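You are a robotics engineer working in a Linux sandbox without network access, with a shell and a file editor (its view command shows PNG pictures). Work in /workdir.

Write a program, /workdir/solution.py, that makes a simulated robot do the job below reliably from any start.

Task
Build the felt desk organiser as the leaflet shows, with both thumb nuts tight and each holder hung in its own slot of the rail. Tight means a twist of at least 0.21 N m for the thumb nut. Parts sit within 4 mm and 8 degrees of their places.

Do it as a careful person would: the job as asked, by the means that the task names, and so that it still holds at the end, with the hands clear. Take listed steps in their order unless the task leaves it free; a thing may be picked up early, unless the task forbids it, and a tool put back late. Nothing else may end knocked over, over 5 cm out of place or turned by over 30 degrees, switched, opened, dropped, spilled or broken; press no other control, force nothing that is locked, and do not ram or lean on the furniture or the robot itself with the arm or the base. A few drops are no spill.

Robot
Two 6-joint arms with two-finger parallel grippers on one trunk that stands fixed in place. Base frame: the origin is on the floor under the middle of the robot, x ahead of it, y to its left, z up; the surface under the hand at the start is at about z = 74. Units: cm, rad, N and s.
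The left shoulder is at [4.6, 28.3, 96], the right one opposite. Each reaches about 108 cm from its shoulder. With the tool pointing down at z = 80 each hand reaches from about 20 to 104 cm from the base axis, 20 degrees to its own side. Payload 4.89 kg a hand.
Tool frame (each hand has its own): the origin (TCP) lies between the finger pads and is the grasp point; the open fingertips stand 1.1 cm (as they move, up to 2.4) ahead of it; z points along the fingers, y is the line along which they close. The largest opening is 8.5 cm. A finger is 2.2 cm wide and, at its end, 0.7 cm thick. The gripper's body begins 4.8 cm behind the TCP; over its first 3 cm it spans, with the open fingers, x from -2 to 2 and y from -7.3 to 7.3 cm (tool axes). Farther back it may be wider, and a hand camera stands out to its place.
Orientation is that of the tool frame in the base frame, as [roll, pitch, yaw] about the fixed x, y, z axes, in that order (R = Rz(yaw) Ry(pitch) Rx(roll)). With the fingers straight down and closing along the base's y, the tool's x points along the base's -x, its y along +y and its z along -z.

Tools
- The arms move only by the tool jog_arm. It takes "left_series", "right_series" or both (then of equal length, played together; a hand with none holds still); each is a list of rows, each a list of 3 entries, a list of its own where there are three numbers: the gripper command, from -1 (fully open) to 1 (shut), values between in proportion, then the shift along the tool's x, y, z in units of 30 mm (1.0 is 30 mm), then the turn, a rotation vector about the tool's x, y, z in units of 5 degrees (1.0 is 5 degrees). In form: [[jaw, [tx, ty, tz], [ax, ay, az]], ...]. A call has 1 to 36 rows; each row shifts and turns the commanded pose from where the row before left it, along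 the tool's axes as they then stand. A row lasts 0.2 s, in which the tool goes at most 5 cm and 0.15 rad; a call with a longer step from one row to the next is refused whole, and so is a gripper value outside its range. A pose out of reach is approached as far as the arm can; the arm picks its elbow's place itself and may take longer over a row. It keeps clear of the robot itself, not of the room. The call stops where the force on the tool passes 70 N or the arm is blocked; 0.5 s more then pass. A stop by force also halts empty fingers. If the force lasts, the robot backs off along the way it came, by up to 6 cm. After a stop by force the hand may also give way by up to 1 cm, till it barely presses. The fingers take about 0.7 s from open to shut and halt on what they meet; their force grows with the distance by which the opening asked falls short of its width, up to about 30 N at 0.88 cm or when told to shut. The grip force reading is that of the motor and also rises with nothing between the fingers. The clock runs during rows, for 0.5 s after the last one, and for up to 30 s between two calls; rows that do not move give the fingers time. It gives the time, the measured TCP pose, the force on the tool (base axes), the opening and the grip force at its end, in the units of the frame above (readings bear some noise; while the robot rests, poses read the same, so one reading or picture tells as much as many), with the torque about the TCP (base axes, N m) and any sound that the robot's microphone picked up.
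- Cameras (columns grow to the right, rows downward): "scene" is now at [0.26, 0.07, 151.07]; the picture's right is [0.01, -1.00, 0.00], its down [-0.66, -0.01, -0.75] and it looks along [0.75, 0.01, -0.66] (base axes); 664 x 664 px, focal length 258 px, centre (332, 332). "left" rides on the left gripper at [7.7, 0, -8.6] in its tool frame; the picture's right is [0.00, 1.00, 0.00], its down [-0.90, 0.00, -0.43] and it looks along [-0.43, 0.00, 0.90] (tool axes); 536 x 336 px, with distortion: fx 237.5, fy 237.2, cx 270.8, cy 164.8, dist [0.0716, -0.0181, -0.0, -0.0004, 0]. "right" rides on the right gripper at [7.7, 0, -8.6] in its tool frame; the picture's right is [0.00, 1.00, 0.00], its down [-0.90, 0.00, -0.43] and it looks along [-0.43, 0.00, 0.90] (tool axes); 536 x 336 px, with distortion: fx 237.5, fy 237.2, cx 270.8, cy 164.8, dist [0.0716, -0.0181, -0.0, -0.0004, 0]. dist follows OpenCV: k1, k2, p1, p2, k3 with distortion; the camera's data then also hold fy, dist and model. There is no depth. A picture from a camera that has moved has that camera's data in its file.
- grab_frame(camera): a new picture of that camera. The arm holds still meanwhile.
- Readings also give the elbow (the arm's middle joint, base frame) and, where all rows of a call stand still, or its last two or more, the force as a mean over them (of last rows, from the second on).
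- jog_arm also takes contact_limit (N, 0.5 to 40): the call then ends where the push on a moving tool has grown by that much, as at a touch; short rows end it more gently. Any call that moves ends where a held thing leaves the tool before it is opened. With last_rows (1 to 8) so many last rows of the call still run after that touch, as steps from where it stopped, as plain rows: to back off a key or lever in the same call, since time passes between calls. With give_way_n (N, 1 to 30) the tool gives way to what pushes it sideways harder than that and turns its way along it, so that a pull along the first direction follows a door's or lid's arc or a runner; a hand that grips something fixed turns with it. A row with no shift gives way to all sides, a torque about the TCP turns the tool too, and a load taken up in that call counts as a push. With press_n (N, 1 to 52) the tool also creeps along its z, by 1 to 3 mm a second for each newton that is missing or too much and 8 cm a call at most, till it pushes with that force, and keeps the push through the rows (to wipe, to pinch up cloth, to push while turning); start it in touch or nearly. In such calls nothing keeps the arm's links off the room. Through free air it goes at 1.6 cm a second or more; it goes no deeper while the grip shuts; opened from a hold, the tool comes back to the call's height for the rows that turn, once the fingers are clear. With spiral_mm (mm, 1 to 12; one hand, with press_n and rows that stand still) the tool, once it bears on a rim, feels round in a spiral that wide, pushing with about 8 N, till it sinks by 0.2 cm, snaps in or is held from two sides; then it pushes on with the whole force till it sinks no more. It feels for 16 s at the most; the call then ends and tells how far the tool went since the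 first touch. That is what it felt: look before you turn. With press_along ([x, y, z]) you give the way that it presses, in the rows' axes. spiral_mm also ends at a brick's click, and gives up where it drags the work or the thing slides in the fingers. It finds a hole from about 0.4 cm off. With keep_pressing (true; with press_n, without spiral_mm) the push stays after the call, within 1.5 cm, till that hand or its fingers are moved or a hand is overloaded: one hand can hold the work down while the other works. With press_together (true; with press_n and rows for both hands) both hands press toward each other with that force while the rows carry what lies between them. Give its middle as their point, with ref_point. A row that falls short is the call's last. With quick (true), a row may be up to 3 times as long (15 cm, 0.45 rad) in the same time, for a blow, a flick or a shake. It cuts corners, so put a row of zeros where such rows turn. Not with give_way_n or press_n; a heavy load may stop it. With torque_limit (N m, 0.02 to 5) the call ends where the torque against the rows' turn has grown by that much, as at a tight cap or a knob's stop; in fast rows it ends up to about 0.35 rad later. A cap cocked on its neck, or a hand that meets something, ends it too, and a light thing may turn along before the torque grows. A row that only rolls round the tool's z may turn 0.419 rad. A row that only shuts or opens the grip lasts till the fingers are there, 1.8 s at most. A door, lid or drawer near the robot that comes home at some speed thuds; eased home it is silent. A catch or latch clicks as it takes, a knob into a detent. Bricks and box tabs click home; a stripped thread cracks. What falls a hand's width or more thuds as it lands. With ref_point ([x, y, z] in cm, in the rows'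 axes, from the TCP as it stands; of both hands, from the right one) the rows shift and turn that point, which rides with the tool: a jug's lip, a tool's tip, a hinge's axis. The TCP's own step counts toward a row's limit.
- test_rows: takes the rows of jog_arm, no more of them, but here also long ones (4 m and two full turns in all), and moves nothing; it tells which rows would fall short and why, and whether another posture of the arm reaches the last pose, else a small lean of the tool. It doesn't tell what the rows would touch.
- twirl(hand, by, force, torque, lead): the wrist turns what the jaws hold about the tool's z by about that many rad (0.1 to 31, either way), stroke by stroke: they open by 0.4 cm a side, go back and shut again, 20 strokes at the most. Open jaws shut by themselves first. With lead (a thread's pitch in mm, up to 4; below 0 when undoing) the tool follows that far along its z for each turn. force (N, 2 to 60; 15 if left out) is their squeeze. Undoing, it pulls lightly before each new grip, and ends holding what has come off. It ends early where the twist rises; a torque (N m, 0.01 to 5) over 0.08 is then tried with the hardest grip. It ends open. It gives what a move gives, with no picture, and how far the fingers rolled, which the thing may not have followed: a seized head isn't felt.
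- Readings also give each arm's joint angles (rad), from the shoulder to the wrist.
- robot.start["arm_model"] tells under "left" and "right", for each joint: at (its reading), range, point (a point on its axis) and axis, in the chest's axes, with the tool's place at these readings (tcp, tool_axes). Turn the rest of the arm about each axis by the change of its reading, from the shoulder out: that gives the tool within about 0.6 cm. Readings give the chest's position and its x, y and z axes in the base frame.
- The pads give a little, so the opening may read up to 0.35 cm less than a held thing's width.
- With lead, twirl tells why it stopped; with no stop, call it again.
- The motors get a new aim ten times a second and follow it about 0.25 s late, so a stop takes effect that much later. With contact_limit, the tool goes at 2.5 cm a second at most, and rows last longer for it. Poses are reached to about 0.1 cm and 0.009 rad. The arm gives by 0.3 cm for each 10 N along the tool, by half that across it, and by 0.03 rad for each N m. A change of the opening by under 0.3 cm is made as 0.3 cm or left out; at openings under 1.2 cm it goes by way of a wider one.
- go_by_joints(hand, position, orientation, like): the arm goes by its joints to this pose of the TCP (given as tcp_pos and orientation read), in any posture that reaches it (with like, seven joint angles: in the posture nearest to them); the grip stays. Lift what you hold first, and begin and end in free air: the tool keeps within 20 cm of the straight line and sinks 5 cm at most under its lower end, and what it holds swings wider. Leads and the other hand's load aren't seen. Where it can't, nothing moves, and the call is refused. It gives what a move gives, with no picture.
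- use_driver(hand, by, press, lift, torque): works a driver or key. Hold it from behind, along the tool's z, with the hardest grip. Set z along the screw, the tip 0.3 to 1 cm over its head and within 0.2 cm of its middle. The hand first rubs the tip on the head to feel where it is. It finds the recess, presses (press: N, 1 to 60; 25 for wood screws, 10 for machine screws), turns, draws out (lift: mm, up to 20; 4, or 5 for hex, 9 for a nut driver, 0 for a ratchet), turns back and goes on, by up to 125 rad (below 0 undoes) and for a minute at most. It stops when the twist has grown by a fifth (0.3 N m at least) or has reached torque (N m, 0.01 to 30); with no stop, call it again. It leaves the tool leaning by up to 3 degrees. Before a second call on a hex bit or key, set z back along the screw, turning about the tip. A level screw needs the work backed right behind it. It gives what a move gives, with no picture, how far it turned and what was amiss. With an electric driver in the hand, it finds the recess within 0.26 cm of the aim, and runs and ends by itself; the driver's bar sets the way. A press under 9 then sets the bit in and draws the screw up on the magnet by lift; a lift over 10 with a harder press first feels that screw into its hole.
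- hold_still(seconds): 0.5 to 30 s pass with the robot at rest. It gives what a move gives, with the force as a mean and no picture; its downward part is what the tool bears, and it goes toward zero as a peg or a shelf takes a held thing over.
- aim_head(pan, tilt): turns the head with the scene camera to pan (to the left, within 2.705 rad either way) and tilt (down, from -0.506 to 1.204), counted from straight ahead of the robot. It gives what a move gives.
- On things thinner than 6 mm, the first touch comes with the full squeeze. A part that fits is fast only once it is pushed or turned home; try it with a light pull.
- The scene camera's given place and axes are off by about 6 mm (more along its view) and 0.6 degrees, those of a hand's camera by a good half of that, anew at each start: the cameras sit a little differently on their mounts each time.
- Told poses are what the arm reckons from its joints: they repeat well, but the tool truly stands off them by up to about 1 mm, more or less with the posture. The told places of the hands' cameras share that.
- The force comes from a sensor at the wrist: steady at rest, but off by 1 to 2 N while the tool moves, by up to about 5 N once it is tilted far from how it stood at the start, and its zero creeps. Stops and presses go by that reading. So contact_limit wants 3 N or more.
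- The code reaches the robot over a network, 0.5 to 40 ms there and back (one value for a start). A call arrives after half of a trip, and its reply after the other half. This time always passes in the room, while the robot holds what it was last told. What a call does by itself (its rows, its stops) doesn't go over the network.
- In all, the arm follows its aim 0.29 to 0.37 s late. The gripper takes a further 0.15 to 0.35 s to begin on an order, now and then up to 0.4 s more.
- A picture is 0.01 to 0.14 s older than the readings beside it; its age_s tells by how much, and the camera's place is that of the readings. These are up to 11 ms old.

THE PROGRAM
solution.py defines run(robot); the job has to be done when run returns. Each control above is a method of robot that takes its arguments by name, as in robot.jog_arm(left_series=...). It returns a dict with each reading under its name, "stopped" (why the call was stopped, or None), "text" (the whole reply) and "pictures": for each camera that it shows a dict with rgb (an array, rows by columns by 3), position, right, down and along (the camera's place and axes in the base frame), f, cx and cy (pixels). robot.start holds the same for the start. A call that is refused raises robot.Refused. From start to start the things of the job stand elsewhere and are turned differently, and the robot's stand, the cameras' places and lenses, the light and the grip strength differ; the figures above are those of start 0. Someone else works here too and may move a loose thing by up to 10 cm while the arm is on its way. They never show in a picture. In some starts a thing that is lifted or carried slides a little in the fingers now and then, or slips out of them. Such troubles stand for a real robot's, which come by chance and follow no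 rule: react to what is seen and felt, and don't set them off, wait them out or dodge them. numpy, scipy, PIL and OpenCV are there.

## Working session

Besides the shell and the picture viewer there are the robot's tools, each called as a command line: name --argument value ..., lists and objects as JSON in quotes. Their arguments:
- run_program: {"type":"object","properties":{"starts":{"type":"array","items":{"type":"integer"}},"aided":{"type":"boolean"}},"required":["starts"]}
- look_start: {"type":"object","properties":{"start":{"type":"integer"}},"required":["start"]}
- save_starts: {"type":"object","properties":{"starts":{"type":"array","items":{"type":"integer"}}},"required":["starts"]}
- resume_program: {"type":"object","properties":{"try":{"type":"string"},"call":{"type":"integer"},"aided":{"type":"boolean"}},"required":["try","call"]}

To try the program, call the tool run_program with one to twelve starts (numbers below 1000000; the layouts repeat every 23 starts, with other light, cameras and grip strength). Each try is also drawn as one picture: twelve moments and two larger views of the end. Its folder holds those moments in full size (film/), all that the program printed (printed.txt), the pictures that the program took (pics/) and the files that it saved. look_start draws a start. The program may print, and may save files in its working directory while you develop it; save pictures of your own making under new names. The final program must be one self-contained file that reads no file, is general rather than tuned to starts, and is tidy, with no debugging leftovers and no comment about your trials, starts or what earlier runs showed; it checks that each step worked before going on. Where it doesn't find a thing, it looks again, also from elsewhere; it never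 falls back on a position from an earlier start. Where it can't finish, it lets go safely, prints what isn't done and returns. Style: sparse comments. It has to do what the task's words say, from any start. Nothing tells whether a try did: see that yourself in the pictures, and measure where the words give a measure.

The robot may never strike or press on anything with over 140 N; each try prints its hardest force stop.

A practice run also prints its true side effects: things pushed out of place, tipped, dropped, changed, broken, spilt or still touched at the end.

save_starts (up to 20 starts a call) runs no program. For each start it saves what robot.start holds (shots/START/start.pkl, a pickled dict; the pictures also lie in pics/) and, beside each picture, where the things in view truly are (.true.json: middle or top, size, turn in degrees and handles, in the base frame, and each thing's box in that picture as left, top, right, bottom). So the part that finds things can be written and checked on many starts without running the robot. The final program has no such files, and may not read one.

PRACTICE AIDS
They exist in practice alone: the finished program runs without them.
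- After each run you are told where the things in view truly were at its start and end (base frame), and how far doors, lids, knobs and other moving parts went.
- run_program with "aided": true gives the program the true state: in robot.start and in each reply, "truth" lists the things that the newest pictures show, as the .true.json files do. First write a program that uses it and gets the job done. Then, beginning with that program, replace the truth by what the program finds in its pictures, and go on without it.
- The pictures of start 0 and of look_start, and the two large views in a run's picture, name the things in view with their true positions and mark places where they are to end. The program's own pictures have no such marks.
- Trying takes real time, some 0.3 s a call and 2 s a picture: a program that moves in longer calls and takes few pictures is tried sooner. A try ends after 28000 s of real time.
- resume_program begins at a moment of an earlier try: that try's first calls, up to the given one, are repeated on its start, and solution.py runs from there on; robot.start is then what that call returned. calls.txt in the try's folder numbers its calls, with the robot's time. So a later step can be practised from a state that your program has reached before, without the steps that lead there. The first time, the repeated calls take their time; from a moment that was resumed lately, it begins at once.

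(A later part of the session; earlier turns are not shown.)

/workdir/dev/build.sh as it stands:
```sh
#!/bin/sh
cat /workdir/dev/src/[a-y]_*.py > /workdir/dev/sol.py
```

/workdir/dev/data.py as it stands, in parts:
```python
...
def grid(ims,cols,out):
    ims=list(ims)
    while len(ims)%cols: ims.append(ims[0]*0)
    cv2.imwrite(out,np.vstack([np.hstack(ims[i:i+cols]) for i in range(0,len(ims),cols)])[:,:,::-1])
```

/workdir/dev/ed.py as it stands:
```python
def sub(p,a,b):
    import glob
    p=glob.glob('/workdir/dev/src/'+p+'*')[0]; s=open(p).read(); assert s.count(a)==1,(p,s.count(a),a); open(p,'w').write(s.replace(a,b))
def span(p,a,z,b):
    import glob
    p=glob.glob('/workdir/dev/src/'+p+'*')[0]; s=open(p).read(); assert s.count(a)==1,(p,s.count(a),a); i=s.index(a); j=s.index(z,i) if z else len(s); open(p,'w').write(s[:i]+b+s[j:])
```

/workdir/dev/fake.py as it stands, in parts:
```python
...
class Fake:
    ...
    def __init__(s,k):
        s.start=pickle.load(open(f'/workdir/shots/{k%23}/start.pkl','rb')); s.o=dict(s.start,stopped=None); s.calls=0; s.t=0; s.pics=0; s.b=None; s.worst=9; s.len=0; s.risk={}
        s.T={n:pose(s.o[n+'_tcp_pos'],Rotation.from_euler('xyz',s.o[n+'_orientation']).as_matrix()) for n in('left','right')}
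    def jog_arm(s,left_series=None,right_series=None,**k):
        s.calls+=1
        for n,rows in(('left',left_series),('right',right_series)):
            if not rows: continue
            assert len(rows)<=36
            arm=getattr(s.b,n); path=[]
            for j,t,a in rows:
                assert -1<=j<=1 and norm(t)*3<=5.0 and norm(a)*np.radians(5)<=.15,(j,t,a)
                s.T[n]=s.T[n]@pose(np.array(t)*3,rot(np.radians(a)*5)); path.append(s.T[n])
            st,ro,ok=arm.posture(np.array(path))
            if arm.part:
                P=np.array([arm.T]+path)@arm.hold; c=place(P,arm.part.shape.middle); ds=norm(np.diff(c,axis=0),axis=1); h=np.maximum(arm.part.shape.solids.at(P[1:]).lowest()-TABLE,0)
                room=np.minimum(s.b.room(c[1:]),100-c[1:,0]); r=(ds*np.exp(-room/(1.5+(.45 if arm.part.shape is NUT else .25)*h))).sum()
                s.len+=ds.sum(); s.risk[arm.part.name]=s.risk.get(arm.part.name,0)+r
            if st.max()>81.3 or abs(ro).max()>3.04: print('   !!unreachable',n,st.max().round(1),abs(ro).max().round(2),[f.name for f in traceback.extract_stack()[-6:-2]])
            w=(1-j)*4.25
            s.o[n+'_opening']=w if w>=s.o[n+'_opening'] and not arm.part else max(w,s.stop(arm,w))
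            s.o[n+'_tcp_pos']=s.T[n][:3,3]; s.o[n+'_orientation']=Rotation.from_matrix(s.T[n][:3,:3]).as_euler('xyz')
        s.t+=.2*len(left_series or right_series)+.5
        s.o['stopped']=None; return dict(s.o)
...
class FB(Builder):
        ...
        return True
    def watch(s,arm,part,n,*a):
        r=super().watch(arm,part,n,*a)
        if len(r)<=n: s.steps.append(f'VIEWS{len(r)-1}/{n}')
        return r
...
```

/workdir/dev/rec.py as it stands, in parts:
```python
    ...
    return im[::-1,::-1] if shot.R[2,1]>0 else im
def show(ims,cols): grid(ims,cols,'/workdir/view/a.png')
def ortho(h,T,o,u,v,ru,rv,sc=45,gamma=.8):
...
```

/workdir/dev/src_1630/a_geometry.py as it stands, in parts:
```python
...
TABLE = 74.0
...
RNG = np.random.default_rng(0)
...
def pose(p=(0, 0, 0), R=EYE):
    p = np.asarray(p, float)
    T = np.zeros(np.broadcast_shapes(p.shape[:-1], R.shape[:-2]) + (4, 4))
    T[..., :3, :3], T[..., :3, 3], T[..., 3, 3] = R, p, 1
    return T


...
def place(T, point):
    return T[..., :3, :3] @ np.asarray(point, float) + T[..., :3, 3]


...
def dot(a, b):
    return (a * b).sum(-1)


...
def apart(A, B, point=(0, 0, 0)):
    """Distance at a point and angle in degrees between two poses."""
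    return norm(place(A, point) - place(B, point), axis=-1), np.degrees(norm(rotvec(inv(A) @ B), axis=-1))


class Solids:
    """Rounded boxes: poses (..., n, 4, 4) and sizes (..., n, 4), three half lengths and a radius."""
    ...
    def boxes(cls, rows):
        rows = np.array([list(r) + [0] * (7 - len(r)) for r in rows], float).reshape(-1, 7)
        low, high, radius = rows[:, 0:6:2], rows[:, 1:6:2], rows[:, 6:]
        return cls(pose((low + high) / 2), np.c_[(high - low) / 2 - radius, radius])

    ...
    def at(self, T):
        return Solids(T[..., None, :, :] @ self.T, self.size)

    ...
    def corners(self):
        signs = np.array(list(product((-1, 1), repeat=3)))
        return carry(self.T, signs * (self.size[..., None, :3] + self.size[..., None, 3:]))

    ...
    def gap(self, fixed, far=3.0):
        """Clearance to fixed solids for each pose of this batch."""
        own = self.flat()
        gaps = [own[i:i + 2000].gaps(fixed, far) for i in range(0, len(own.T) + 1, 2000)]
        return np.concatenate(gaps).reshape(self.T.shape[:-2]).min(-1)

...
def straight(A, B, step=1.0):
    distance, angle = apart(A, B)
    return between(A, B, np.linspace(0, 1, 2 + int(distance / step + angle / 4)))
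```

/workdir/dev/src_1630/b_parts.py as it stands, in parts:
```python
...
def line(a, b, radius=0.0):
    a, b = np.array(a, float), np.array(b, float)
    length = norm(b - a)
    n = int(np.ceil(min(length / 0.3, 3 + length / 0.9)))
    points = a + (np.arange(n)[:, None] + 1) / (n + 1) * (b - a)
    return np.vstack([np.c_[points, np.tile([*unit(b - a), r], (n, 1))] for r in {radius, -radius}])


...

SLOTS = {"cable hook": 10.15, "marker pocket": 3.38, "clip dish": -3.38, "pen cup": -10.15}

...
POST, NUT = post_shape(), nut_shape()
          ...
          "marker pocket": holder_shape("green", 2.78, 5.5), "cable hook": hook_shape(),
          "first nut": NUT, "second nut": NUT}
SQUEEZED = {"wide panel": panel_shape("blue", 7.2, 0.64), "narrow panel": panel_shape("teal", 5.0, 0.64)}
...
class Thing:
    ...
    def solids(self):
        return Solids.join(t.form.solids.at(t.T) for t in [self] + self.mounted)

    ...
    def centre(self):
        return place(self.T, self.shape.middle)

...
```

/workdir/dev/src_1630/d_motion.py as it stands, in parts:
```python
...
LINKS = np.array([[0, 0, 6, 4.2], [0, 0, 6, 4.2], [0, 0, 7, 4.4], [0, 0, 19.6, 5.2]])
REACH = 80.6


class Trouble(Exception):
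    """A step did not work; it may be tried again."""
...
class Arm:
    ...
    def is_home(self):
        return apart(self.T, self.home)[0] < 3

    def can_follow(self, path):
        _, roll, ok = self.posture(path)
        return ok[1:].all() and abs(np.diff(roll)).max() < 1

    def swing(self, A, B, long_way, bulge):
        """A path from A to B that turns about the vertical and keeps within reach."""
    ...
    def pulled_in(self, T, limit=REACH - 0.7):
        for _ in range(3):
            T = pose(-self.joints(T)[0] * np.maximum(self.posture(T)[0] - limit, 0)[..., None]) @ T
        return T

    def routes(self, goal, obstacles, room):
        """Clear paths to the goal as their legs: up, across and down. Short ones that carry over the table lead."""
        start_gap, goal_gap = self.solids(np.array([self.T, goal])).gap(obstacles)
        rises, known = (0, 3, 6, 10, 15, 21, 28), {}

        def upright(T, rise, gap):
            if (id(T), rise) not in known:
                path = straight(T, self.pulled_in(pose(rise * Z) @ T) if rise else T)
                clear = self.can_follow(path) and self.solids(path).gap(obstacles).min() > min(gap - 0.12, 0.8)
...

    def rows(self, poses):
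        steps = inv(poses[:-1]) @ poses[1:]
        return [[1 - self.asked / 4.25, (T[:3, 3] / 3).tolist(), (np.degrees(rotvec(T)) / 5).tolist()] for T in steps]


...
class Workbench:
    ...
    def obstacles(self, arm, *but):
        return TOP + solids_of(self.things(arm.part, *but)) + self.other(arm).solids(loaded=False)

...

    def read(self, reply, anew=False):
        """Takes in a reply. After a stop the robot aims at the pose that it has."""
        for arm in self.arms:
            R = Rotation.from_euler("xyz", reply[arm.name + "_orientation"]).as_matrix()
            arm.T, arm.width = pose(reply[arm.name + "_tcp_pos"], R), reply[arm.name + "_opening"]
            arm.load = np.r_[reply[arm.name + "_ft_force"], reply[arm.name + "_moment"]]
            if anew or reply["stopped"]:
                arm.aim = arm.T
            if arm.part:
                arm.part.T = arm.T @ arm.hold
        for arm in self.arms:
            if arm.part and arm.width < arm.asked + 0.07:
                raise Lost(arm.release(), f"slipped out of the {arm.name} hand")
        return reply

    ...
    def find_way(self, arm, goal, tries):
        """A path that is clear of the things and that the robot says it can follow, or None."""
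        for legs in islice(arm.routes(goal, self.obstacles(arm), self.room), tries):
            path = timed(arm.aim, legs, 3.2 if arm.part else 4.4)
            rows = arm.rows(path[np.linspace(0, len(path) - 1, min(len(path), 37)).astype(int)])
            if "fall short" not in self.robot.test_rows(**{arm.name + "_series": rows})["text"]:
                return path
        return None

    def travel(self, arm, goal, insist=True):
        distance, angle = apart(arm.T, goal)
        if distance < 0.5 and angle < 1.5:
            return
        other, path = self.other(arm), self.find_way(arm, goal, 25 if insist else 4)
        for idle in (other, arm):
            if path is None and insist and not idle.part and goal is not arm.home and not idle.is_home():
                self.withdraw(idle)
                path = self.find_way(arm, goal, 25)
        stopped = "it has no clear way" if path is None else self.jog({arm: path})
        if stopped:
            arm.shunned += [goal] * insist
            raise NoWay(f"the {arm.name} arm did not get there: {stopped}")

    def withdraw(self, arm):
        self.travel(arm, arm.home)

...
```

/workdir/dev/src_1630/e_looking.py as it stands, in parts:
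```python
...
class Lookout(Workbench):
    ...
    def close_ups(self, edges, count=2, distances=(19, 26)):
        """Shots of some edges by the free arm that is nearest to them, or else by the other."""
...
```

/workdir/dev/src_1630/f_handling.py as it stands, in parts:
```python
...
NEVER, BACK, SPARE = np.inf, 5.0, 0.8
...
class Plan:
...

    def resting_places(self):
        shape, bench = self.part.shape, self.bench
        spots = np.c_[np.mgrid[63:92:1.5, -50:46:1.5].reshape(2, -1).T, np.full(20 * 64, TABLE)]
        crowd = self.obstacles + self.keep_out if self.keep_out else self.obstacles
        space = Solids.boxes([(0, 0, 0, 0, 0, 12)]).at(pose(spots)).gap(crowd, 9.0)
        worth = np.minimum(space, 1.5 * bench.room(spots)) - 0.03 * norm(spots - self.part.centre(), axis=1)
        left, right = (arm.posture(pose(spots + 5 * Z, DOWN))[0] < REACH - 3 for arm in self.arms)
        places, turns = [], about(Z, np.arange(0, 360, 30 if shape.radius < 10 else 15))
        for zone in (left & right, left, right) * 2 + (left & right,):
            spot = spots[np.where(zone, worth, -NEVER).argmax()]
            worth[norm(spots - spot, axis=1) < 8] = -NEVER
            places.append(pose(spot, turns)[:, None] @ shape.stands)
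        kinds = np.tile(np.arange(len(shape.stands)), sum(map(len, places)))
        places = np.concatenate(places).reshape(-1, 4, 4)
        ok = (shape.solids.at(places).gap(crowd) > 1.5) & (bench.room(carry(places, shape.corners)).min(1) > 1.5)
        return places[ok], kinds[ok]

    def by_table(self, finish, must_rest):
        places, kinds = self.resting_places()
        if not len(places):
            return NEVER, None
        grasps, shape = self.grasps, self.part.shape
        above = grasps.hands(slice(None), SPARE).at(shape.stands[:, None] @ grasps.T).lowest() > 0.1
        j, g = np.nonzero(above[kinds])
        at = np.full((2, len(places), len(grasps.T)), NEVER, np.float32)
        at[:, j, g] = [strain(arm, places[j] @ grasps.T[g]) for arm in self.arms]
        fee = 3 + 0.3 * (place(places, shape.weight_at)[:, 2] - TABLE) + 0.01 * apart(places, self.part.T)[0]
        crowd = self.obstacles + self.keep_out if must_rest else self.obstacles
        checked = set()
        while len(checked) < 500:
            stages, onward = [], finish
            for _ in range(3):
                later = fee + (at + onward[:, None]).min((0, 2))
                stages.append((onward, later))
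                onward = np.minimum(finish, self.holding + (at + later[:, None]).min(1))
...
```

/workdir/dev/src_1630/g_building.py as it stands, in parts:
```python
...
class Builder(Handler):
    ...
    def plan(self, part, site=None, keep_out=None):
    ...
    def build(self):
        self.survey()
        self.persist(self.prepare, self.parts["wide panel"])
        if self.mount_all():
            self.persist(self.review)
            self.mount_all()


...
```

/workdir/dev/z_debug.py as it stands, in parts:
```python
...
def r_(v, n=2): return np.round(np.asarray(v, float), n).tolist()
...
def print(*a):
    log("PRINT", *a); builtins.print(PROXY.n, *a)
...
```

```bash
cd /workdir/dev; export OMP_NUM_THREADS=1 OPENBLAS_NUM_THREADS=1
python - <<'E'
from ed import *
sub('d_','''            if path is None and insist and not idle.part and goal is not arm.home and not idle.is_home():
                self.withdraw(idle)
''','''            if path is None and insist and not idle.part and goal is not idle.home and not idle.is_home():
                with suppress(NoWay):
                    self.travel(idle, idle.home, goal is not arm.home)
''')
span('d_','''    def routes(self, goal, obstacles, room):''','''    def rows(self, poses):''','''    def options(self, goal, hazard):
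        """Shapes of a path as (margin, rise, fall, long way round, bulge): short ones that carry safely come first."""
        plain = np.array([(*heights, *bulge) for *heights, bulge in product(RISES, RISES, (0, 1), BULGES)])
        odd = np.c_[RNG.choice(RISES[:6], (1200, 2), p=(0.3, 0.25, 0.15, 0.1, 0.1, 0.1)), RNG.random(1200) < 0.2,
                    RNG.normal((0, 0, 2), (11, 12, 5), (1200, 3))]
        shapes = np.vstack([plain, odd])
        rise, fall, bulge = shapes[:, :1, None] * Z, shapes[:, 1:2, None] * Z, shapes[:, None, 3:]
        cost = shapes[:, :3] @ (1, 1, 25) + 1.2 * norm(shapes[:, 3:], axis=1)
        if self.part:
            a, b = place(np.array([self.T, goal]) @ self.hold, self.part.shape.middle)
            t = np.linspace(0, 1, 16)[:, None]
            across = (a + rise) * (1 - t) + (b + fall) * t + np.sin(np.pi * t) * bulge
            cost += 15 * hazard(self.part, np.concatenate([a + rise * t[::3], across, b + fall * t[::-3]], 1))
        else:
            cost[len(plain):] += 200
        for i in np.argsort(np.r_[cost, cost + 90]):
            *heights, x, y, z = shapes[i % len(shapes)]
            yield 1.8 if i < len(shapes) else 0.8, *heights, np.array([x, y, z])

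    def routes(self, goal, obstacles, hazard):
        """Clear paths to the goal as their legs: up, across and down."""
        start_gap, goal_gap = self.solids(np.array([self.T, goal])).gap(obstacles)
        known = {}

        def upright(T, rise, gap):
            if (id(T), rise) not in known:
                path = straight(T, self.pulled_in(pose(rise * Z) @ T) if rise else T)
                clear = self.can_follow(path) and self.solids(path).gap(obstacles).min() > min(gap - 0.12, 0.8)
                known[id(T), rise] = path if clear or not rise else None
            return known[id(T), rise]

        for margin, first, last, long_way, bulge in self.options(goal, hazard):
            up, down = upright(self.T, first, start_gap), upright(goal, last, goal_gap)
            if up is None or down is None:
                continue
            path = self.swing(up[-1], down[-1], long_way, bulge)
            steps = np.arange(len(path))
            needed = np.minimum(margin, np.minimum(start_gap - 0.05 + 0.3 * steps + first,
                                                   goal_gap - 0.05 + 0.3 * steps[::-1] + last))
            if self.can_follow(path) and all((self.solids(path[::n]).gap(obstacles) > needed[::n]).all() for n in (5, 1)):
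                yield [leg for leg, wanted in ((up, first), (path, True), (down[::-1], last)) if wanted]

''')
sub('d_','''REACH = 80.6
''','''REACH = 80.6
RISES = (0, 3, 6, 10, 15, 21, 28)
BULGES = [(0, 0, 0), (-10, 0, 0), (-20, 0, 0), (-12, 14, 0), (-12, -14, 0), (-32, 0, 0), (6, 0, 0)]
''')
sub('d_','''    def read(self, reply, anew=False):''','''    def hazard(self, part, paths):
        """The length of each path, weighted by how easily the part would leave the table if it fell there."""
        room = np.minimum(self.room(paths), 100 - paths[..., 0])
        scatter = 1.5 + (0.45 if part.shape is NUT else 0.25) * np.maximum(paths[..., 2] - TABLE, 0)
        chance = 0.02 + np.exp(-room / scatter)
        return dot(norm(np.diff(paths, axis=-2), axis=-1), chance[..., 1:] + chance[..., :-1]) / 2

    def read(self, reply, anew=False):''')
sub('d_','arm.routes(goal, self.obstacles(arm), self.room)','arm.routes(goal, self.obstacles(arm), self.hazard)')
E
sh build.sh; sed -i 's/; s\/|\.\*\/\/'"'"'/; s\/| calls.*cpu\/cpu\/'"'"'/' fall.sh; cat fall.sh; time sh fall.sh
```

```text
cd /workdir/dev; export OMP_NUM_THREADS=1 OPENBLAS_NUM_THREADS=1
(timeout 560 python fake.py 0 1 2 3 4 5 6 7 8 9 10 11 > f1.txt 2>&1 &  timeout 560 python fake.py 12 13 14 15 16 17 18 19 20 21 22 > f2.txt 2>&1; wait); cat f1.txt f2.txt | uniq | sed 's/panel/pan/g; s/pocket/poc/g; s/\.0//g; s/, /,/g; s/| calls.*cpu/cpu/' | cut -c1-330
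cat f1.txt f2.txt | awk '/RISK/{r+=$2;l+=$4;n++} END{print "mean risk",r/n,"len",l/n,n}'
0 ok nut:lSET6.8 DRAG[90,-4]->[80,-1],4 post:r2.8 post:r2.4 pan:l1 rail:l1.5 pan:l0.7 bar:l1.9 nut:l2 nut:r2 hook:l2.1 poc:l1.4 dish:l2.4 cup:r2.3 
    RISK 35 len 627 {'second n': 5,'first po': 4,'first nu': 7} cpu 21
1 ok dish:rSET5.6 poc:rSET5.6 hook:rSET9.3 DRAG[90,-6]->[71,-6],16 post:r1.5 post:r1.7 pan:l0.4 rail:l1.3 pan:l0.5 bar:l1.3 nut:r2 nut:r3.6 hook:l4.3 poc:r0.9 dish:r2 cup:r2.3 
    RISK 102 len 840 {'clip dis': 5,'marker p': 4,'cable ho': 17,'first po': 8,'second p': 9,'wide pan': 10,'rail': 7,'narrow p': 7,'top bar': 7,'first nu': 11,'second n': 12} cpu 29
2 ok cup:rSET5.5 poc:rSET5.5 DRAG[91,-14]->[70,-12],4 post:r2.7 post:r1.7 pan:l0.4 rail:l1.3 pan:l0.5 bar:l1.3 nut:r2 nut:r2 hook:rSET8.5 hook:r2.1 poc:r0.9 dish:r3 cup:r2.3 
    RISK 57 len 792 {'first po': 9,'second p': 9,'wide pan': 6,'rail': 4,'narrow p': 4,'top bar': 4,'first nu': 6,'second n': 9} cpu 38
3 ok cup:lSET5.5 poc:rSET5.2 hook:lSET6.7 DRAG[89,-2]->[77,-2],4 post:r2.4 post:r3.9 pan:l0.4 rail:l4.9 pan:l0.5 bar:l1.7 nut:l3.7 nut:r2 hook:l2.1 poc:l0.9 dish:l2.9 cup:l2.3 
    RISK 62 len 617 {'second p': 4,'wide pan': 4,'rail': 20,'first nu': 13,'second n': 4} cpu 22
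4 ok cup:rSET5.8 dish:rSET6 poc:lSET5.4 hook:rSET6.8 DRAG[97,-5]->[77,-3],12 post:r2.4 post:r1.5 pan:l1.2 rail:l1.3 pan:l0.5 bar:l1.7 nut:rSET7.6 nut:l2 nut:r2 hook:r2.1 poc:l0.9 dish:r2 cup:r2.3 
    RISK 131 len 978 {'pen cup': 16,'clip dis': 14,'marker p': 15,'cable ho': 6,'first po': 10,'second p': 4,'wide pan': 8,'rail': 6,'narrow p': 5,'top bar': 6,'first nu': 30,'second n': 6} cpu 29
5 ok dish:rSET5 DRAG[83,-13]->[70,-13],12 post:r1.5 post:r1.5 pan:l0.4 rail:l1.3 pan:l0.5 bar:l1.3 nut:r2 nut:r2 hook:rSET6.7 hook:r2.1 poc:r1.7 dish:r2 cup:rSET8.1 cup:r2.3 
    RISK 95 len 830 {'clip dis': 10,'first po': 5,'second p': 4,'wide pan': 6,'rail': 4,'narrow p': 4,'first nu': 8,'second n': 5,'cable ho': 12,'marker p': 17,'pen cup': 11} cpu 27
6 ok dish:lSET4.8 hook:lSET7.1 DRAG[90,-1]->[80,-0],16 post:r2.4 post:r3.1 pan:l0.8 rail:l1.4 pan:l0.7 bar:l1.8 nut:l2 nut:r2.3 hook:l2.1 poc:rSET5.2 poc:r0.9 dish:l2 cup:l2.8 
    RISK 43 len 637 {'first po': 4,'first nu': 9,'second n': 4,'pen cup': 6} cpu 21
7 ok poc:lSET5.2 DRAG[91,-1]->[78,-3],4 post:r1.7 post:r1.5 pan:l0.4 rail:l1.3 pan:l0.5 bar:l1.9 nut:l2 nut:r2 hook:rSET9.7 hook:r2.1 poc:l0.9 dish:l2.3 cup:r2.3 
    RISK 47 len 667 {'first po': 5,'wide pan': 4,'first nu': 9,'pen cup': 7} cpu 21
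8 ok cup:lSET5.5 poc:rSET5.3 hook:lSET6.7 DRAG[97,-0]->[79,0],12 post:r2.4 post:r1.5 pan:l0.4 rail:l1.3 pan:l0.5 bar:l1.9 nut:rSET7.2 nut:l2 nut:r2 hook:l2.1 poc:l0.9 dish:l2.4 cup:l2.3 
    RISK 55 len 710 {'pen cup': 5,'cable ho': 5,'wide pan': 4,'first nu': 19} cpu 30
9 ok dish:rSET5.2 poc:rSET5.5 DRAG[85,-6]->[72,-8],16 post:r1.6 post:r1.7 pan:l0.4 rail:l1.3 pan:l0.5 bar:l1.3 nut:r2 nut:r2 hook:lSET8.8 hook:l2.5 poc:r0.9 dish:r2 cup:rSET9.3 cup:r2.3 
    RISK 109 len 865 {'marker p': 10,'first po': 8,'second p': 14,'wide pan': 8,'rail': 6,'narrow p': 6,'top bar': 8,'first nu': 8,'second n': 11,'cable ho': 16,'pen cup': 5} cpu 31
10 ok dish:rSET5.6 poc:rSET5.6 hook:lSET6.9 nut:rSET6.8 DRAG[93,-8]->[70,-8],24 post:r1.5 post:r1.7 pan:l0.4 rail:l2.3 pan:l0.5 bar:l1.3 nut:r2 nut:r2 hook:l2.2 poc:r0.9 dish:r2 cup:r3.9 
    RISK 96 len 850 {'clip dis': 4,'marker p': 4,'first nu': 19,'first po': 8,'second p': 10,'wide pan': 10,'rail': 6,'narrow p': 8,'top bar': 6,'second n': 13} cpu 37
11 ok cup:rSET6.1 dish:rSET5.1 poc:lSET5.7 hook:lSET7.5 nut:rSET7.2 nut:lSET7.5 DRAG[99,-4]->[71,-1],8 post:r1.5 post:r1.7 pan:l0.4 rail:l1.3 pan:l0.5 bar:l1.8 nut:r2 nut:l2 hook:l2.2 poc:l1 dish:r2 cup:r2.3 
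    RISK 97 len 936 {'pen cup': 5,'first nu': 13,'second n': 19,'first po': 7,'second p': 8,'wide pan': 11,'rail': 7,'narrow p': 7,'top bar': 7} cpu 34
12 ok DRAG[91,8]->[88,8],8 post:l1.9 post:r1.5 pan:l2.1 rail:l3.4 pan:l1.3 bar:l3 nut:rSET8.8 nut:l2.8 nut:r4.6 hook:r2.1 poc:l2.8 dish:l2.4 cup:l2.3 
    RISK 56 len 620 {'wide pan': 4,'narrow p': 4,'first nu': 26,'second n': 4} cpu 19
13 ok dish:lSET5 poc:lSET5.3 hook:rSET6.7 DRAG[94,-6]->[74,-8],0 post:r1.9 post:r2 pan:l0.4 rail:l1.3 pan:l0.5 bar:l1.5 nut:rSET7 nut:l2 nut:r2 hook:r2.1 poc:l0.9 dish:l2 cup:r2.3 
    RISK 65 len 721 {'clip dis': 6,'wide pan': 5,'first nu': 23,'second n': 4,'pen cup': 4} cpu 28
14 ok cup:lSET5.5 dish:lSET4.9 hook:lSET6.6 DRAG[92,-3]->[77,-2],4 post:r1.7 post:r1.5 pan:l0.4 rail:l1.3 pan:l0.5 bar:l1.8 nut:rSET7.2 nut:l2 nut:r2 hook:l2.1 poc:r0.9 dish:l2 cup:l2.3 
    RISK 48 len 639 {'first po': 4,'first nu': 19} cpu 22
15 ok dish:lSET5.1 nut:rSET7 DRAG[90,-6]->[75,-6],4 post:r1.9 post:r2.2 pan:l0.4 rail:l1.3 pan:l0.5 bar:l1.6 nut:r3.2 nut:r2 hook:r3.5 poc:r3 dish:l2 cup:r2.7 
    RISK 118 len 786 {'clip dis': 8,'second n': 10,'first po': 6,'second p': 7,'wide pan': 7,'rail': 5,'narrow p': 5,'top bar': 7,'first nu': 10,'cable ho': 12,'marker p': 23,'pen cup': 10} cpu 23
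16 ok dish:rSET5 poc:lSET5.3 hook:rSET6.8 DRAG[84,-10]->[71,-12],4 post:r1.5 post:r1.5 pan:l0.4 rail:l1.3 pan:l0.5 bar:l1.5 nut:r2 nut:rSET7.1 nut:r2 hook:r2.1 poc:r0.9 dish:r2 cup:r2.3 
    RISK 77 len 836 {'marker p': 13,'cable ho': 6,'second p': 5,'wide pan': 5,'top bar': 4,'first nu': 5,'second n': 22} cpu 38
17 ok cup:rSET5.6 dish:lSET5.1 hook:lSET6.7 nut:rSET6.9 DRAG[90,-11]->[70,-13],0 post:r1.5 post:r1.5 pan:l0.4 rail:l1.3 pan:l0.5 bar:l1.3 nut:rSET7.7 nut:r2 nut:r2 hook:l2.1 poc:r3 dish:l2 cup:r2.3 
    RISK 123 len 896 {'pen cup': 10,'clip dis': 12,'cable ho': 8,'second n': 9,'first po': 5,'second p': 4,'wide pan': 7,'rail': 4,'narrow p': 5,'first nu': 24,'marker p': 26} cpu 31
18 ok cup:rSET5.7 dish:lSET5 poc:rSET5.5 nut:rSET6.9 nut:rSET7 DRAG[89,-11]->[70,-13],4 post:r2.4 post:r1.5 pan:l0.4 rail:l1.3 pan:l0.5 bar:l1.8 nut:r2 nut:r2 hook:r2.1 poc:r0.9 dish:l2 cup:r2.3 
    RISK 102 len 905 {'pen cup': 10,'clip dis': 12,'marker p': 11,'first nu': 8,'second n': 10,'first po': 16,'second p': 6,'wide pan': 5,'rail': 4,'narrow p': 4,'top bar': 4,'cable ho': 7} cpu 30
19 ok dish:rSET5 poc:rSET5.5 hook:rSET6.9 nut:rSET7 DRAG[96,-11]->[71,-13],0 post:r1.9 post:r1.5 pan:l0.5 rail:l1.3 pan:l0.5 bar:l1.7 nut:r2 nut:r2 hook:r2.1 poc:r0.9 dish:r2 cup:r2.3 
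    RISK 90 len 877 {'clip dis': 9,'marker p': 11,'cable ho': 4,'second n': 11,'first po': 6,'second p': 5,'wide pan': 6,'rail': 4,'narrow p': 4,'top bar': 4,'first nu': 9,'pen cup': 9} cpu 30
20 ok dish:lSET5 poc:lSET5.5 hook:rSET6.8 nut:rSET7.1 DRAG[93,-7]->[75,-8],16 post:r1.7 post:r1.5 pan:l0.5 rail:l1.3 pan:l0.5 bar:l1.7 nut:l2 nut:r2 hook:r2.1 poc:l0.9 dish:l2 cup:r3.1 
    RISK 114 len 897 {'clip dis': 8,'marker p': 35,'cable ho': 4,'second n': 13,'first po': 5,'wide pan': 4,'top bar': 4,'first nu': 18,'pen cup': 9} cpu 28
21 ok dish:lSET4.9 poc:lSET5.2 nut:rSET7.2 DRAG[96,-7]->[79,-4],16 post:r1.9 post:r1.7 pan:l1.1 rail:l1.5 pan:l0.7 bar:l1.9 nut:r2 nut:r2.5 hook:r2.1 poc:l0.9 dish:l2 cup:rSET7 cup:l2.3 
    RISK 47 len 702 {'clip dis': 4,'second n': 5,'first po': 4,'first nu': 11,'pen cup': 5} cpu 24
22 ok cup:rSET5.7 dish:rSET5 poc:lSET5.5 nut:lSET7.1 DRAG[96,-5]->[78,-5],0 post:r1.7 post:r1.5 pan:l1.4 rail:l1.8 pan:l0.7 bar:l2.1 nut:l2 nut:rSET7 nut:r2 hook:r3 poc:l0.9 dish:r2 cup:r2.3 
    RISK 129 len 935 {'pen cup': 16,'clip dis': 15,'marker p': 14,'first nu': 20,'first po': 8,'wide pan': 7,'rail': 6,'narrow p': 6,'top bar': 5,'second n': 9,'cable ho': 14} cpu 29
mean risk 82.5217 len 789.696 23
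real	5m39.585s
user	10m36.754s
sys	0m1.120s
```

```bash
cd /workdir/dev; export OMP_NUM_THREADS=1 OPENBLAS_NUM_THREADS=1
sed -i "s/s.len+=ds.sum();/s.len+=ds.sum(); s.trace.append((arm.part.name,c,h));/; s/s.len=0;/s.len=0; s.trace=[];/" fake.py
cat > paths.py <<'E'
from fake import *
ims=[]
for k in map(int,sys.argv[1:]):
    r=Fake(k); b=FB(r,k); sol.print=lambda *a:None
    b.build(); S=7
    im=np.full((48*S,115*S,3),60,np.uint8)
    P=lambda p:np.int32(np.c_[(55-np.asarray(p)[...,1].ravel())*S,(102-np.asarray(p)[...,0].ravel())*S])
    g=np.mgrid[:48*S,:115*S]; im[b.room(np.stack([102-g[0]/S,55-g[1]/S],-1))>0]=(200,180,150)
    for t in b.fixtures+[b.base]:
        if t.name=='leaflet': continue
        for c in t.shape.solids.at(t.T).corners(): cv2.fillConvexPoly(im,cv2.convexHull(P(c)),(110,110,110))
    C={'pen cup':(255,120,0),'clip dish':(255,255,0),'marker pocket':(0,170,0),'cable hook':(255,0,0),'first nut':(0,0,0),'second nut':(120,0,160)}
    for n,c,h in r.trace:
        if n in C:
            q=P(c)
            for a,z,hh in zip(q,q[1:],h): cv2.line(im,tuple(map(int,a)),tuple(map(int,z)),C[n],1+int(hh/4))
    cv2.putText(im,str(k),(5,20),0,.7,(255,255,255),2); ims.append(im)
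grid(ims,2,'/workdir/view/a.png')
E
python paths.py 17 20 22 4 13 12
```

```text
(no output)
```

View /workdir/view/a.png

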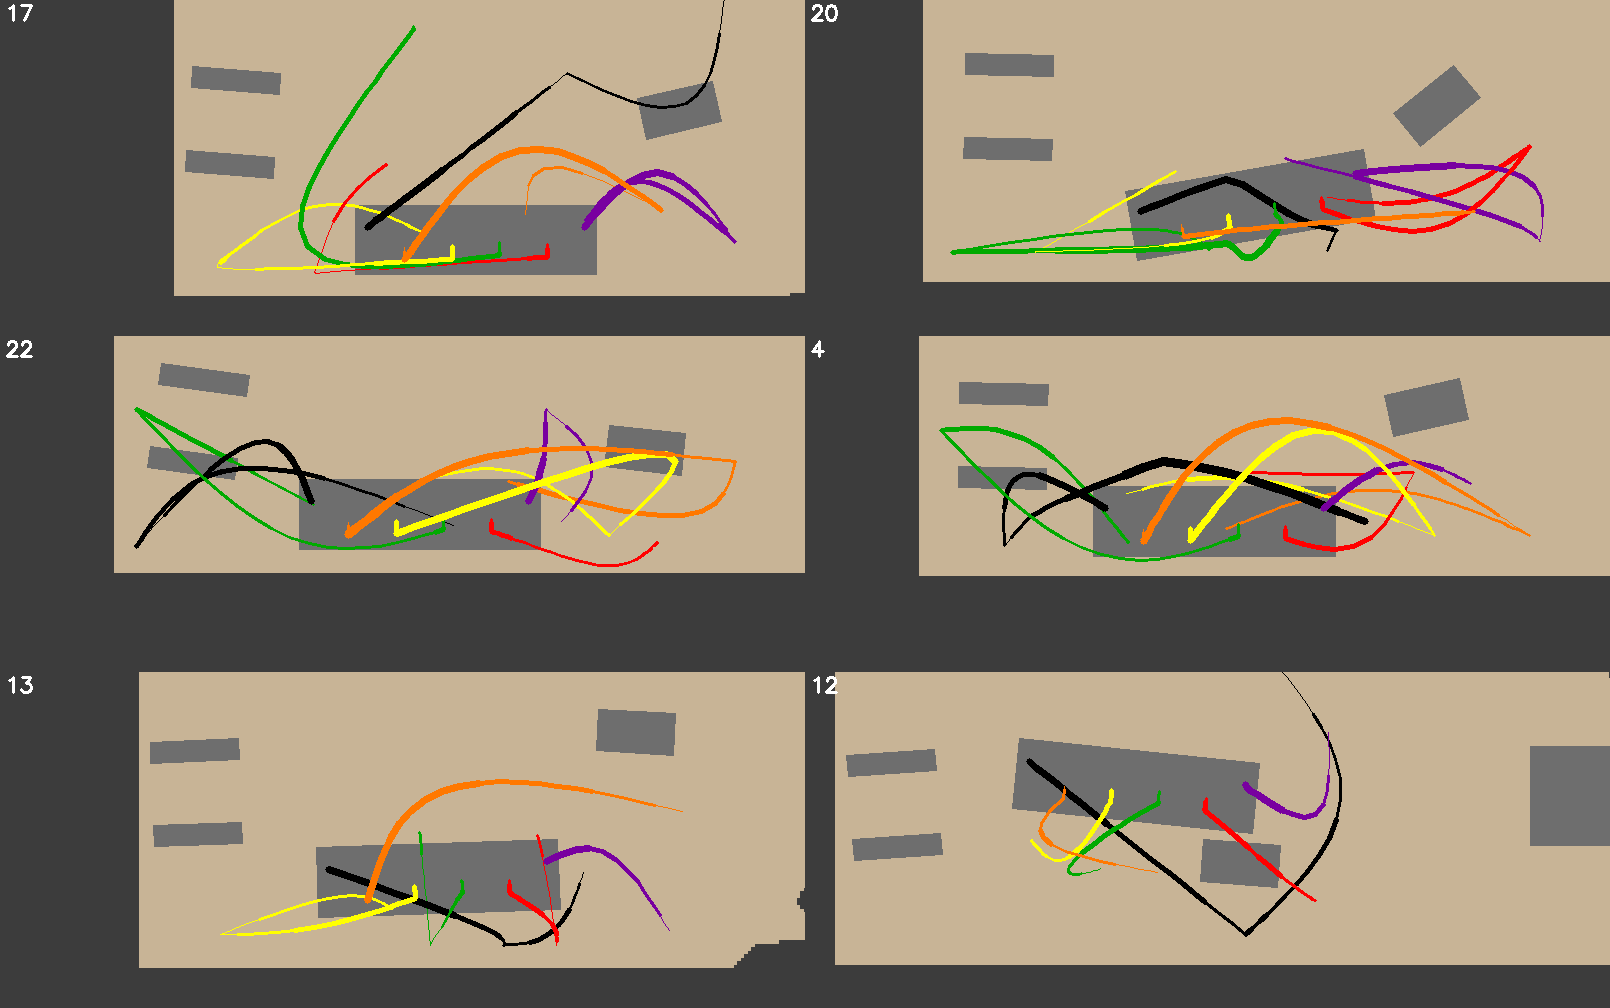

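```bash
cd /workdir/dev; export OMP_NUM_THREADS=1 OPENBLAS_NUM_THREADS=1
python - <<'E'
s=open('/workdir/dev/fake.py').read()
s=s.replace("""    def watch(s,arm,part,n,*a):
""","""    def close_ups(s,*a,**k): return [] if os.environ.get('FAST') else super().close_ups(*a,**k)
    def watch(s,arm,part,n,*a):
        if os.environ.get('FAST'): return []
""")
open('/workdir/dev/fake.py','w').write(s)
from ed import *
span('f_','''    def resting_places(self):''','''        left, right = (arm.posture''','''    def detour(self, spots):
        """The hazard of carrying the part to each spot and from there to its goal."""
        stops = [self.part.centre(), spots + 3 * Z] + [place(way[0], self.part.shape.middle) for way in self.ways[:1]]
        paths = [np.linspace(a, b, 9, axis=1) for a, b in zip(stops, stops[1:])]
        return sum(self.bench.hazard(self.part, path) for path in paths)

    def resting_places(self):
        shape, bench = self.part.shape, self.bench
        spots = np.c_[np.mgrid[63:92:1.5, -50:46:1.5].reshape(2, -1).T, np.full(20 * 64, TABLE)]
        crowd = self.obstacles + self.keep_out if self.keep_out else self.obstacles
        space = Solids.boxes([(0, 0, 0, 0, 0, 12)]).at(pose(spots)).gap(crowd, 9.0)
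        worth = np.minimum(space, 1.5 * bench.room(spots)) - 0.4 * self.detour(spots)
''')
sub('f_','''+ 0.01 * apart(places, self.part.T)[0]''','''+ 0.1 * self.detour(places[:, :3, 3])''')
E
sh build.sh; time FAST=1 sh fall.sh | grep -v "^   the" | paste - - | sed 's/ post:.*bar:[lr][0-9.]*//' | cut -c1-300
```

```text
0 ok nut:rSET7.1 DRAG[90,-4]->[80,-1],4 nut:rSET7.3 nut:l2 nut:r2 hook:l2.1 poc:l1.4 dish:l2.4 cup:r2.3 	    RISK 44 len 755 {'second n': 6,'first po': 4,'wide pan': 4,'first nu': 12,'pen cup': 4} cpu 24
1 ok dish:rSET5.4 poc:rSET5.5 hook:rSET9.5 DRAG[90,-6]->[71,-6],16 nut:r2 nut:r3.6 hook:l4.3 poc:r0.9 dish:r2 cup:r2.3 	    RISK 104 len 836 {'clip dis': 5,'marker p': 5,'cable ho': 17,'first po': 8,'second p': 10,'wide pan': 10,'rail': 7,'narrow p': 7,'top bar': 7,'first nu': 11,'second n': 11} cpu
2 ok cup:rSET5.5 poc:rSET5.3 DRAG[91,-14]->[70,-12],4 nut:r2 nut:r2 hook:rSET8.5 hook:r2.1 poc:r0.9 dish:r3 cup:r2.3 	    RISK 57 len 751 {'first po': 10,'second p': 8,'wide pan': 6,'narrow p': 4,'top bar': 4,'first nu': 7,'second n': 9} cpu 19
3 ok cup:lSET5.5 poc:rSET5.2 hook:lSET6.7 DRAG[89,-2]->[77,-2],4 nut:l3.7 nut:r2 hook:l2.1 poc:r0.9 dish:l2.9 cup:l2.3 	    RISK 63 len 623 {'wide pan': 4,'rail': 20,'first nu': 14,'second n': 5} cpu 20
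4 ok cup:rSET6 dish:rSET6 poc:lSET5.6 hook:rSET7 DRAG[97,-5]->[77,-3],12 nut:rSET8.1 nut:l2 nut:r2 hook:r2.1 poc:l0.9 dish:r2 cup:r2.3 	    RISK 130 len 965 {'pen cup': 16,'clip dis': 11,'marker p': 19,'cable ho': 9,'first po': 6,'second p': 4,'wide pan': 7,'rail': 6,'narrow p': 5,'top bar': 5,'firs
5 ok dish:rSET5.2 DRAG[83,-13]->[70,-13],12 nut:r2 nut:r2 hook:rSET6.7 hook:r2.1 poc:r1.7 dish:r2 cup:rSET8.4 cup:r2.3 	    RISK 92 len 833 {'clip dis': 12,'first po': 5,'second p': 4,'wide pan': 7,'rail': 4,'narrow p': 5,'first nu': 7,'second n': 6,'cable ho': 12,'marker p': 11,'pen cup': 11} cpu 2
6 ok dish:lSET4.9 hook:rSET7.1 DRAG[90,-1]->[80,-0],16 nut:l2 nut:r2.3 hook:r2.1 poc:rSET5.2 poc:r0.9 dish:l2 cup:l2.8 	    RISK 37 len 672 {'wide pan': 4,'first nu': 10,'second n': 4} cpu 22
7 ok poc:lSET5.2 DRAG[91,-1]->[78,-3],4 nut:l2 nut:r2 hook:rSET9.7 hook:r2.1 poc:l0.9 dish:l2.3 cup:r2.3 	    RISK 47 len 672 {'first po': 4,'wide pan': 4,'first nu': 10,'pen cup': 6} cpu 21
8 ok cup:rSET5.5 poc:rSET5.2 hook:lSET6.7 DRAG[97,-0]->[79,0],12 nut:rSET7.5 nut:l2 nut:r2 hook:l2.1 poc:l0.9 dish:l2 cup:l2.3 	    RISK 50 len 687 {'cable ho': 5,'wide pan': 4,'first nu': 18} cpu 41
9 ok dish:rSET5 poc:rSET5.4 DRAG[85,-6]->[72,-8],16 nut:r2 nut:r2 hook:lSET8.5 hook:l2.5 poc:r0.9 dish:r2 cup:rSET9.6 cup:r2.3 	    RISK 103 len 841 {'clip dis': 4,'marker p': 5,'first po': 8,'second p': 15,'wide pan': 9,'rail': 6,'narrow p': 7,'top bar': 7,'first nu': 8,'second n': 13,'cable ho': 1
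10 ok dish:rSET5.4 poc:rSET5.5 hook:lSET6.8 nut:rSET7.3 DRAG[93,-8]->[70,-8],24 nut:r2 nut:r2 hook:l2.2 poc:r0.9 dish:r2 cup:r3.9 	    RISK 84 len 857 {'clip dis': 4,'marker p': 5,'first nu': 10,'first po': 8,'second p': 9,'wide pan': 10,'rail': 6,'narrow p': 7,'top bar': 6,'second n': 12} cpu 25
11 ok cup:rSET5.8 dish:rSET5 poc:lSET5.6 hook:lSET7.5 nut:rSET7.8 nut:rSET8.9 DRAG[99,-4]->[71,-1],8 nut:r2 nut:r3.3 hook:l2.1 poc:l1 dish:r2 cup:r2.3 	    RISK 93 len 918 {'pen cup': 4,'clip dis': 6,'first nu': 11,'second n': 12,'first po': 7,'second p': 9,'wide pan': 12,'rail': 7,'narrow p': 7,'to
12 ok DRAG[91,8]->[88,8],8 nut:rSET10.2 nut:l2.8 nut:r4.6 hook:r2.1 poc:l2.8 dish:l2.4 cup:l2.3 	    RISK 57 len 616 {'wide pan': 5,'rail': 4,'narrow p': 4,'first nu': 27,'second n': 4} cpu 18
13 ok dish:rSET5.1 poc:rSET5.3 hook:rSET6.7 DRAG[94,-6]->[74,-8],0 nut:rSET7.1 nut:l2 nut:r2 hook:r2.1 poc:r0.9 dish:r2 cup:r2.3 	    RISK 54 len 854 {'clip dis': 9,'marker p': 4,'wide pan': 5,'first nu': 6,'second n': 5,'pen cup': 5} cpu 31
14 ok cup:lSET5.5 dish:lSET5 hook:lSET6.7 DRAG[92,-3]->[77,-2],4 nut:rSET7.5 nut:l2 nut:r2 hook:l2.1 poc:r0.9 dish:l2 cup:l2.3 	    RISK 62 len 685 {'clip dis': 5,'first po': 4,'wide pan': 4,'first nu': 27,'marker p': 4} cpu 25
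15 ok dish:rSET5.2 nut:rSET7.1 DRAG[90,-6]->[75,-6],4 nut:r3.2 nut:r2 hook:r3.5 poc:r3 dish:r2 cup:r2.7 	    RISK 120 len 828 {'clip dis': 12,'second n': 6,'first po': 6,'second p': 5,'wide pan': 8,'rail': 5,'narrow p': 5,'top bar': 7,'first nu': 10,'cable ho': 24,'marker p': 15,'pen cup': 11} cpu 2
16 ok dish:rSET5 poc:lSET5.4 hook:rSET6.8 DRAG[84,-10]->[71,-12],4 nut:rSET7.2 nut:r2 nut:r2 hook:r2.1 poc:r0.9 dish:r2 cup:r2.3 	    RISK 67 len 846 {'clip dis': 4,'cable ho': 6,'second p': 6,'wide pan': 5,'top bar': 4,'first nu': 16,'second n': 9} cpu 26
17 ok cup:rSET5.8 dish:rSET5.2 hook:rSET6.9 nut:rSET7 DRAG[90,-11]->[70,-13],0 nut:r2 nut:rSET9.3 nut:r2 hook:r2.1 poc:r3 dish:r2 cup:r2.3 	    RISK 101 len 912 {'pen cup': 9,'clip dis': 10,'cable ho': 6,'second n': 23,'first po': 4,'second p': 4,'wide pan': 7,'rail': 5,'narrow p': 4,'first nu': 7,'
18 ok cup:rSET5.8 dish:rSET5.2 poc:rSET5.4 nut:rSET7.5 nut:rSET7.2 DRAG[89,-11]->[70,-13],4 nut:r2 nut:r2 hook:r2.1 poc:r0.9 dish:r2 cup:r2.3 	    RISK 107 len 936 {'pen cup': 10,'clip dis': 12,'marker p': 12,'first nu': 10,'second n': 6,'first po': 17,'second p': 6,'wide pan': 6,'rail': 5,'narrow p
19 ok dish:rSET5.1 poc:rSET5.5 hook:rSET6.9 nut:rSET7.3 DRAG[96,-11]->[71,-13],0 nut:r2 nut:r2 hook:r2.1 poc:r0.9 dish:r2 cup:r2.3 	    RISK 104 len 921 {'clip dis': 9,'marker p': 20,'cable ho': 5,'second n': 8,'first po': 9,'second p': 5,'wide pan': 5,'rail': 5,'narrow p': 4,'top bar': 4,'first nu'
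20 ok dish:rSET5.1 poc:rSET5.5 hook:rSET6.6 nut:rSET7 DRAG[93,-7]->[75,-8],16 nut:l2 nut:r2 hook:r2.1 poc:r0.9 dish:r2 cup:r3.1 	    RISK 74 len 853 {'clip dis': 9,'marker p': 8,'second n': 5,'first po': 5,'wide pan': 4,'top bar': 4,'first nu': 16,'pen cup': 9} cpu 30
21 ok dish:lSET4.9 poc:lSET5.2 nut:rSET7.7 DRAG[96,-7]->[79,-4],16 nut:r2 nut:r2.7 hook:r2.1 poc:r0.9 dish:l2 cup:rSET7.1 cup:r2.3 	    RISK 46 len 689 {'second n': 10,'first po': 4,'first nu': 11} cpu 26
   no way to handle the first nut	   no way to handle the wide pan
22 FAIL cup:rSET5.9 dish:rSET5.3 poc:lSET5.6 nut:linf nut:linf nut:linf nut:linf nut:linf nut:linf nut:linf nut:linf nut:linf nut:linf post:r4.7 post:rSET8.8 post:r1.7 pan:linf pan:linf pan:linf pan:linf pan:linf pan:linf pan:linf pan:linf pan:linf pan:linf 	    RISK 44 len 333 {'pen cup': 5,'marker
mean risk 75.6522 len 777.522 23	
real	5m8.003s
user	9m48.698s
sys	0m1.243s
```

```bash
cd /workdir/dev; export OMP_NUM_THREADS=1 OPENBLAS_NUM_THREADS=1
cat > t9.py <<'E'
from fake import *
r=Fake(22); b=FB(r,22)
orig=b.advance
def adv(plan):
    if plan.cost==NEVER:
        print(plan.part.name,plan.part.centre(),'start',plan.start.min(1),'ends',plan.ends.min((1,2)))
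        for p in b.parts.values(): print(p.name,p.centre().round(1))
        pl,k=plan.resting_places(); print(len(pl),np.unique(pl[k==0][:,:2,3].round(),axis=0)); print(b.site[:2,3])
        raise SystemExit
    return orig(plan)
b.advance=adv
b.build()
E
FAST=1 python t9.py
```

```text
first nut [74.9 -9.8 74.8] start [0. 0.] ends [-5.55111512e-16             inf]
base [94.5 -5.  74.4]
wide panel [90.5 31.2 78.4]
narrow panel [89.8 26.8 77.3]
top bar [87.2 15.9 74.5]
rail [89.2 21.9 76. ]
first post [ 86.  -34.3  83.4]
second post [ 85.3 -40.8  83.4]
pen cup [ 91.5 -50.   77.8]
clip dish [ 81.  -50.   75.6]
marker pocket [91.5 35.5 76.8]
cable hook [ 72.6 -39.   76.5]
first nut [74.9 -9.8 74.8]
second nut [ 75.5 -25.2  74.8]
336 [[ 78. -32.]
 [ 90. -28.]]
[78.35 -5.  ]
```

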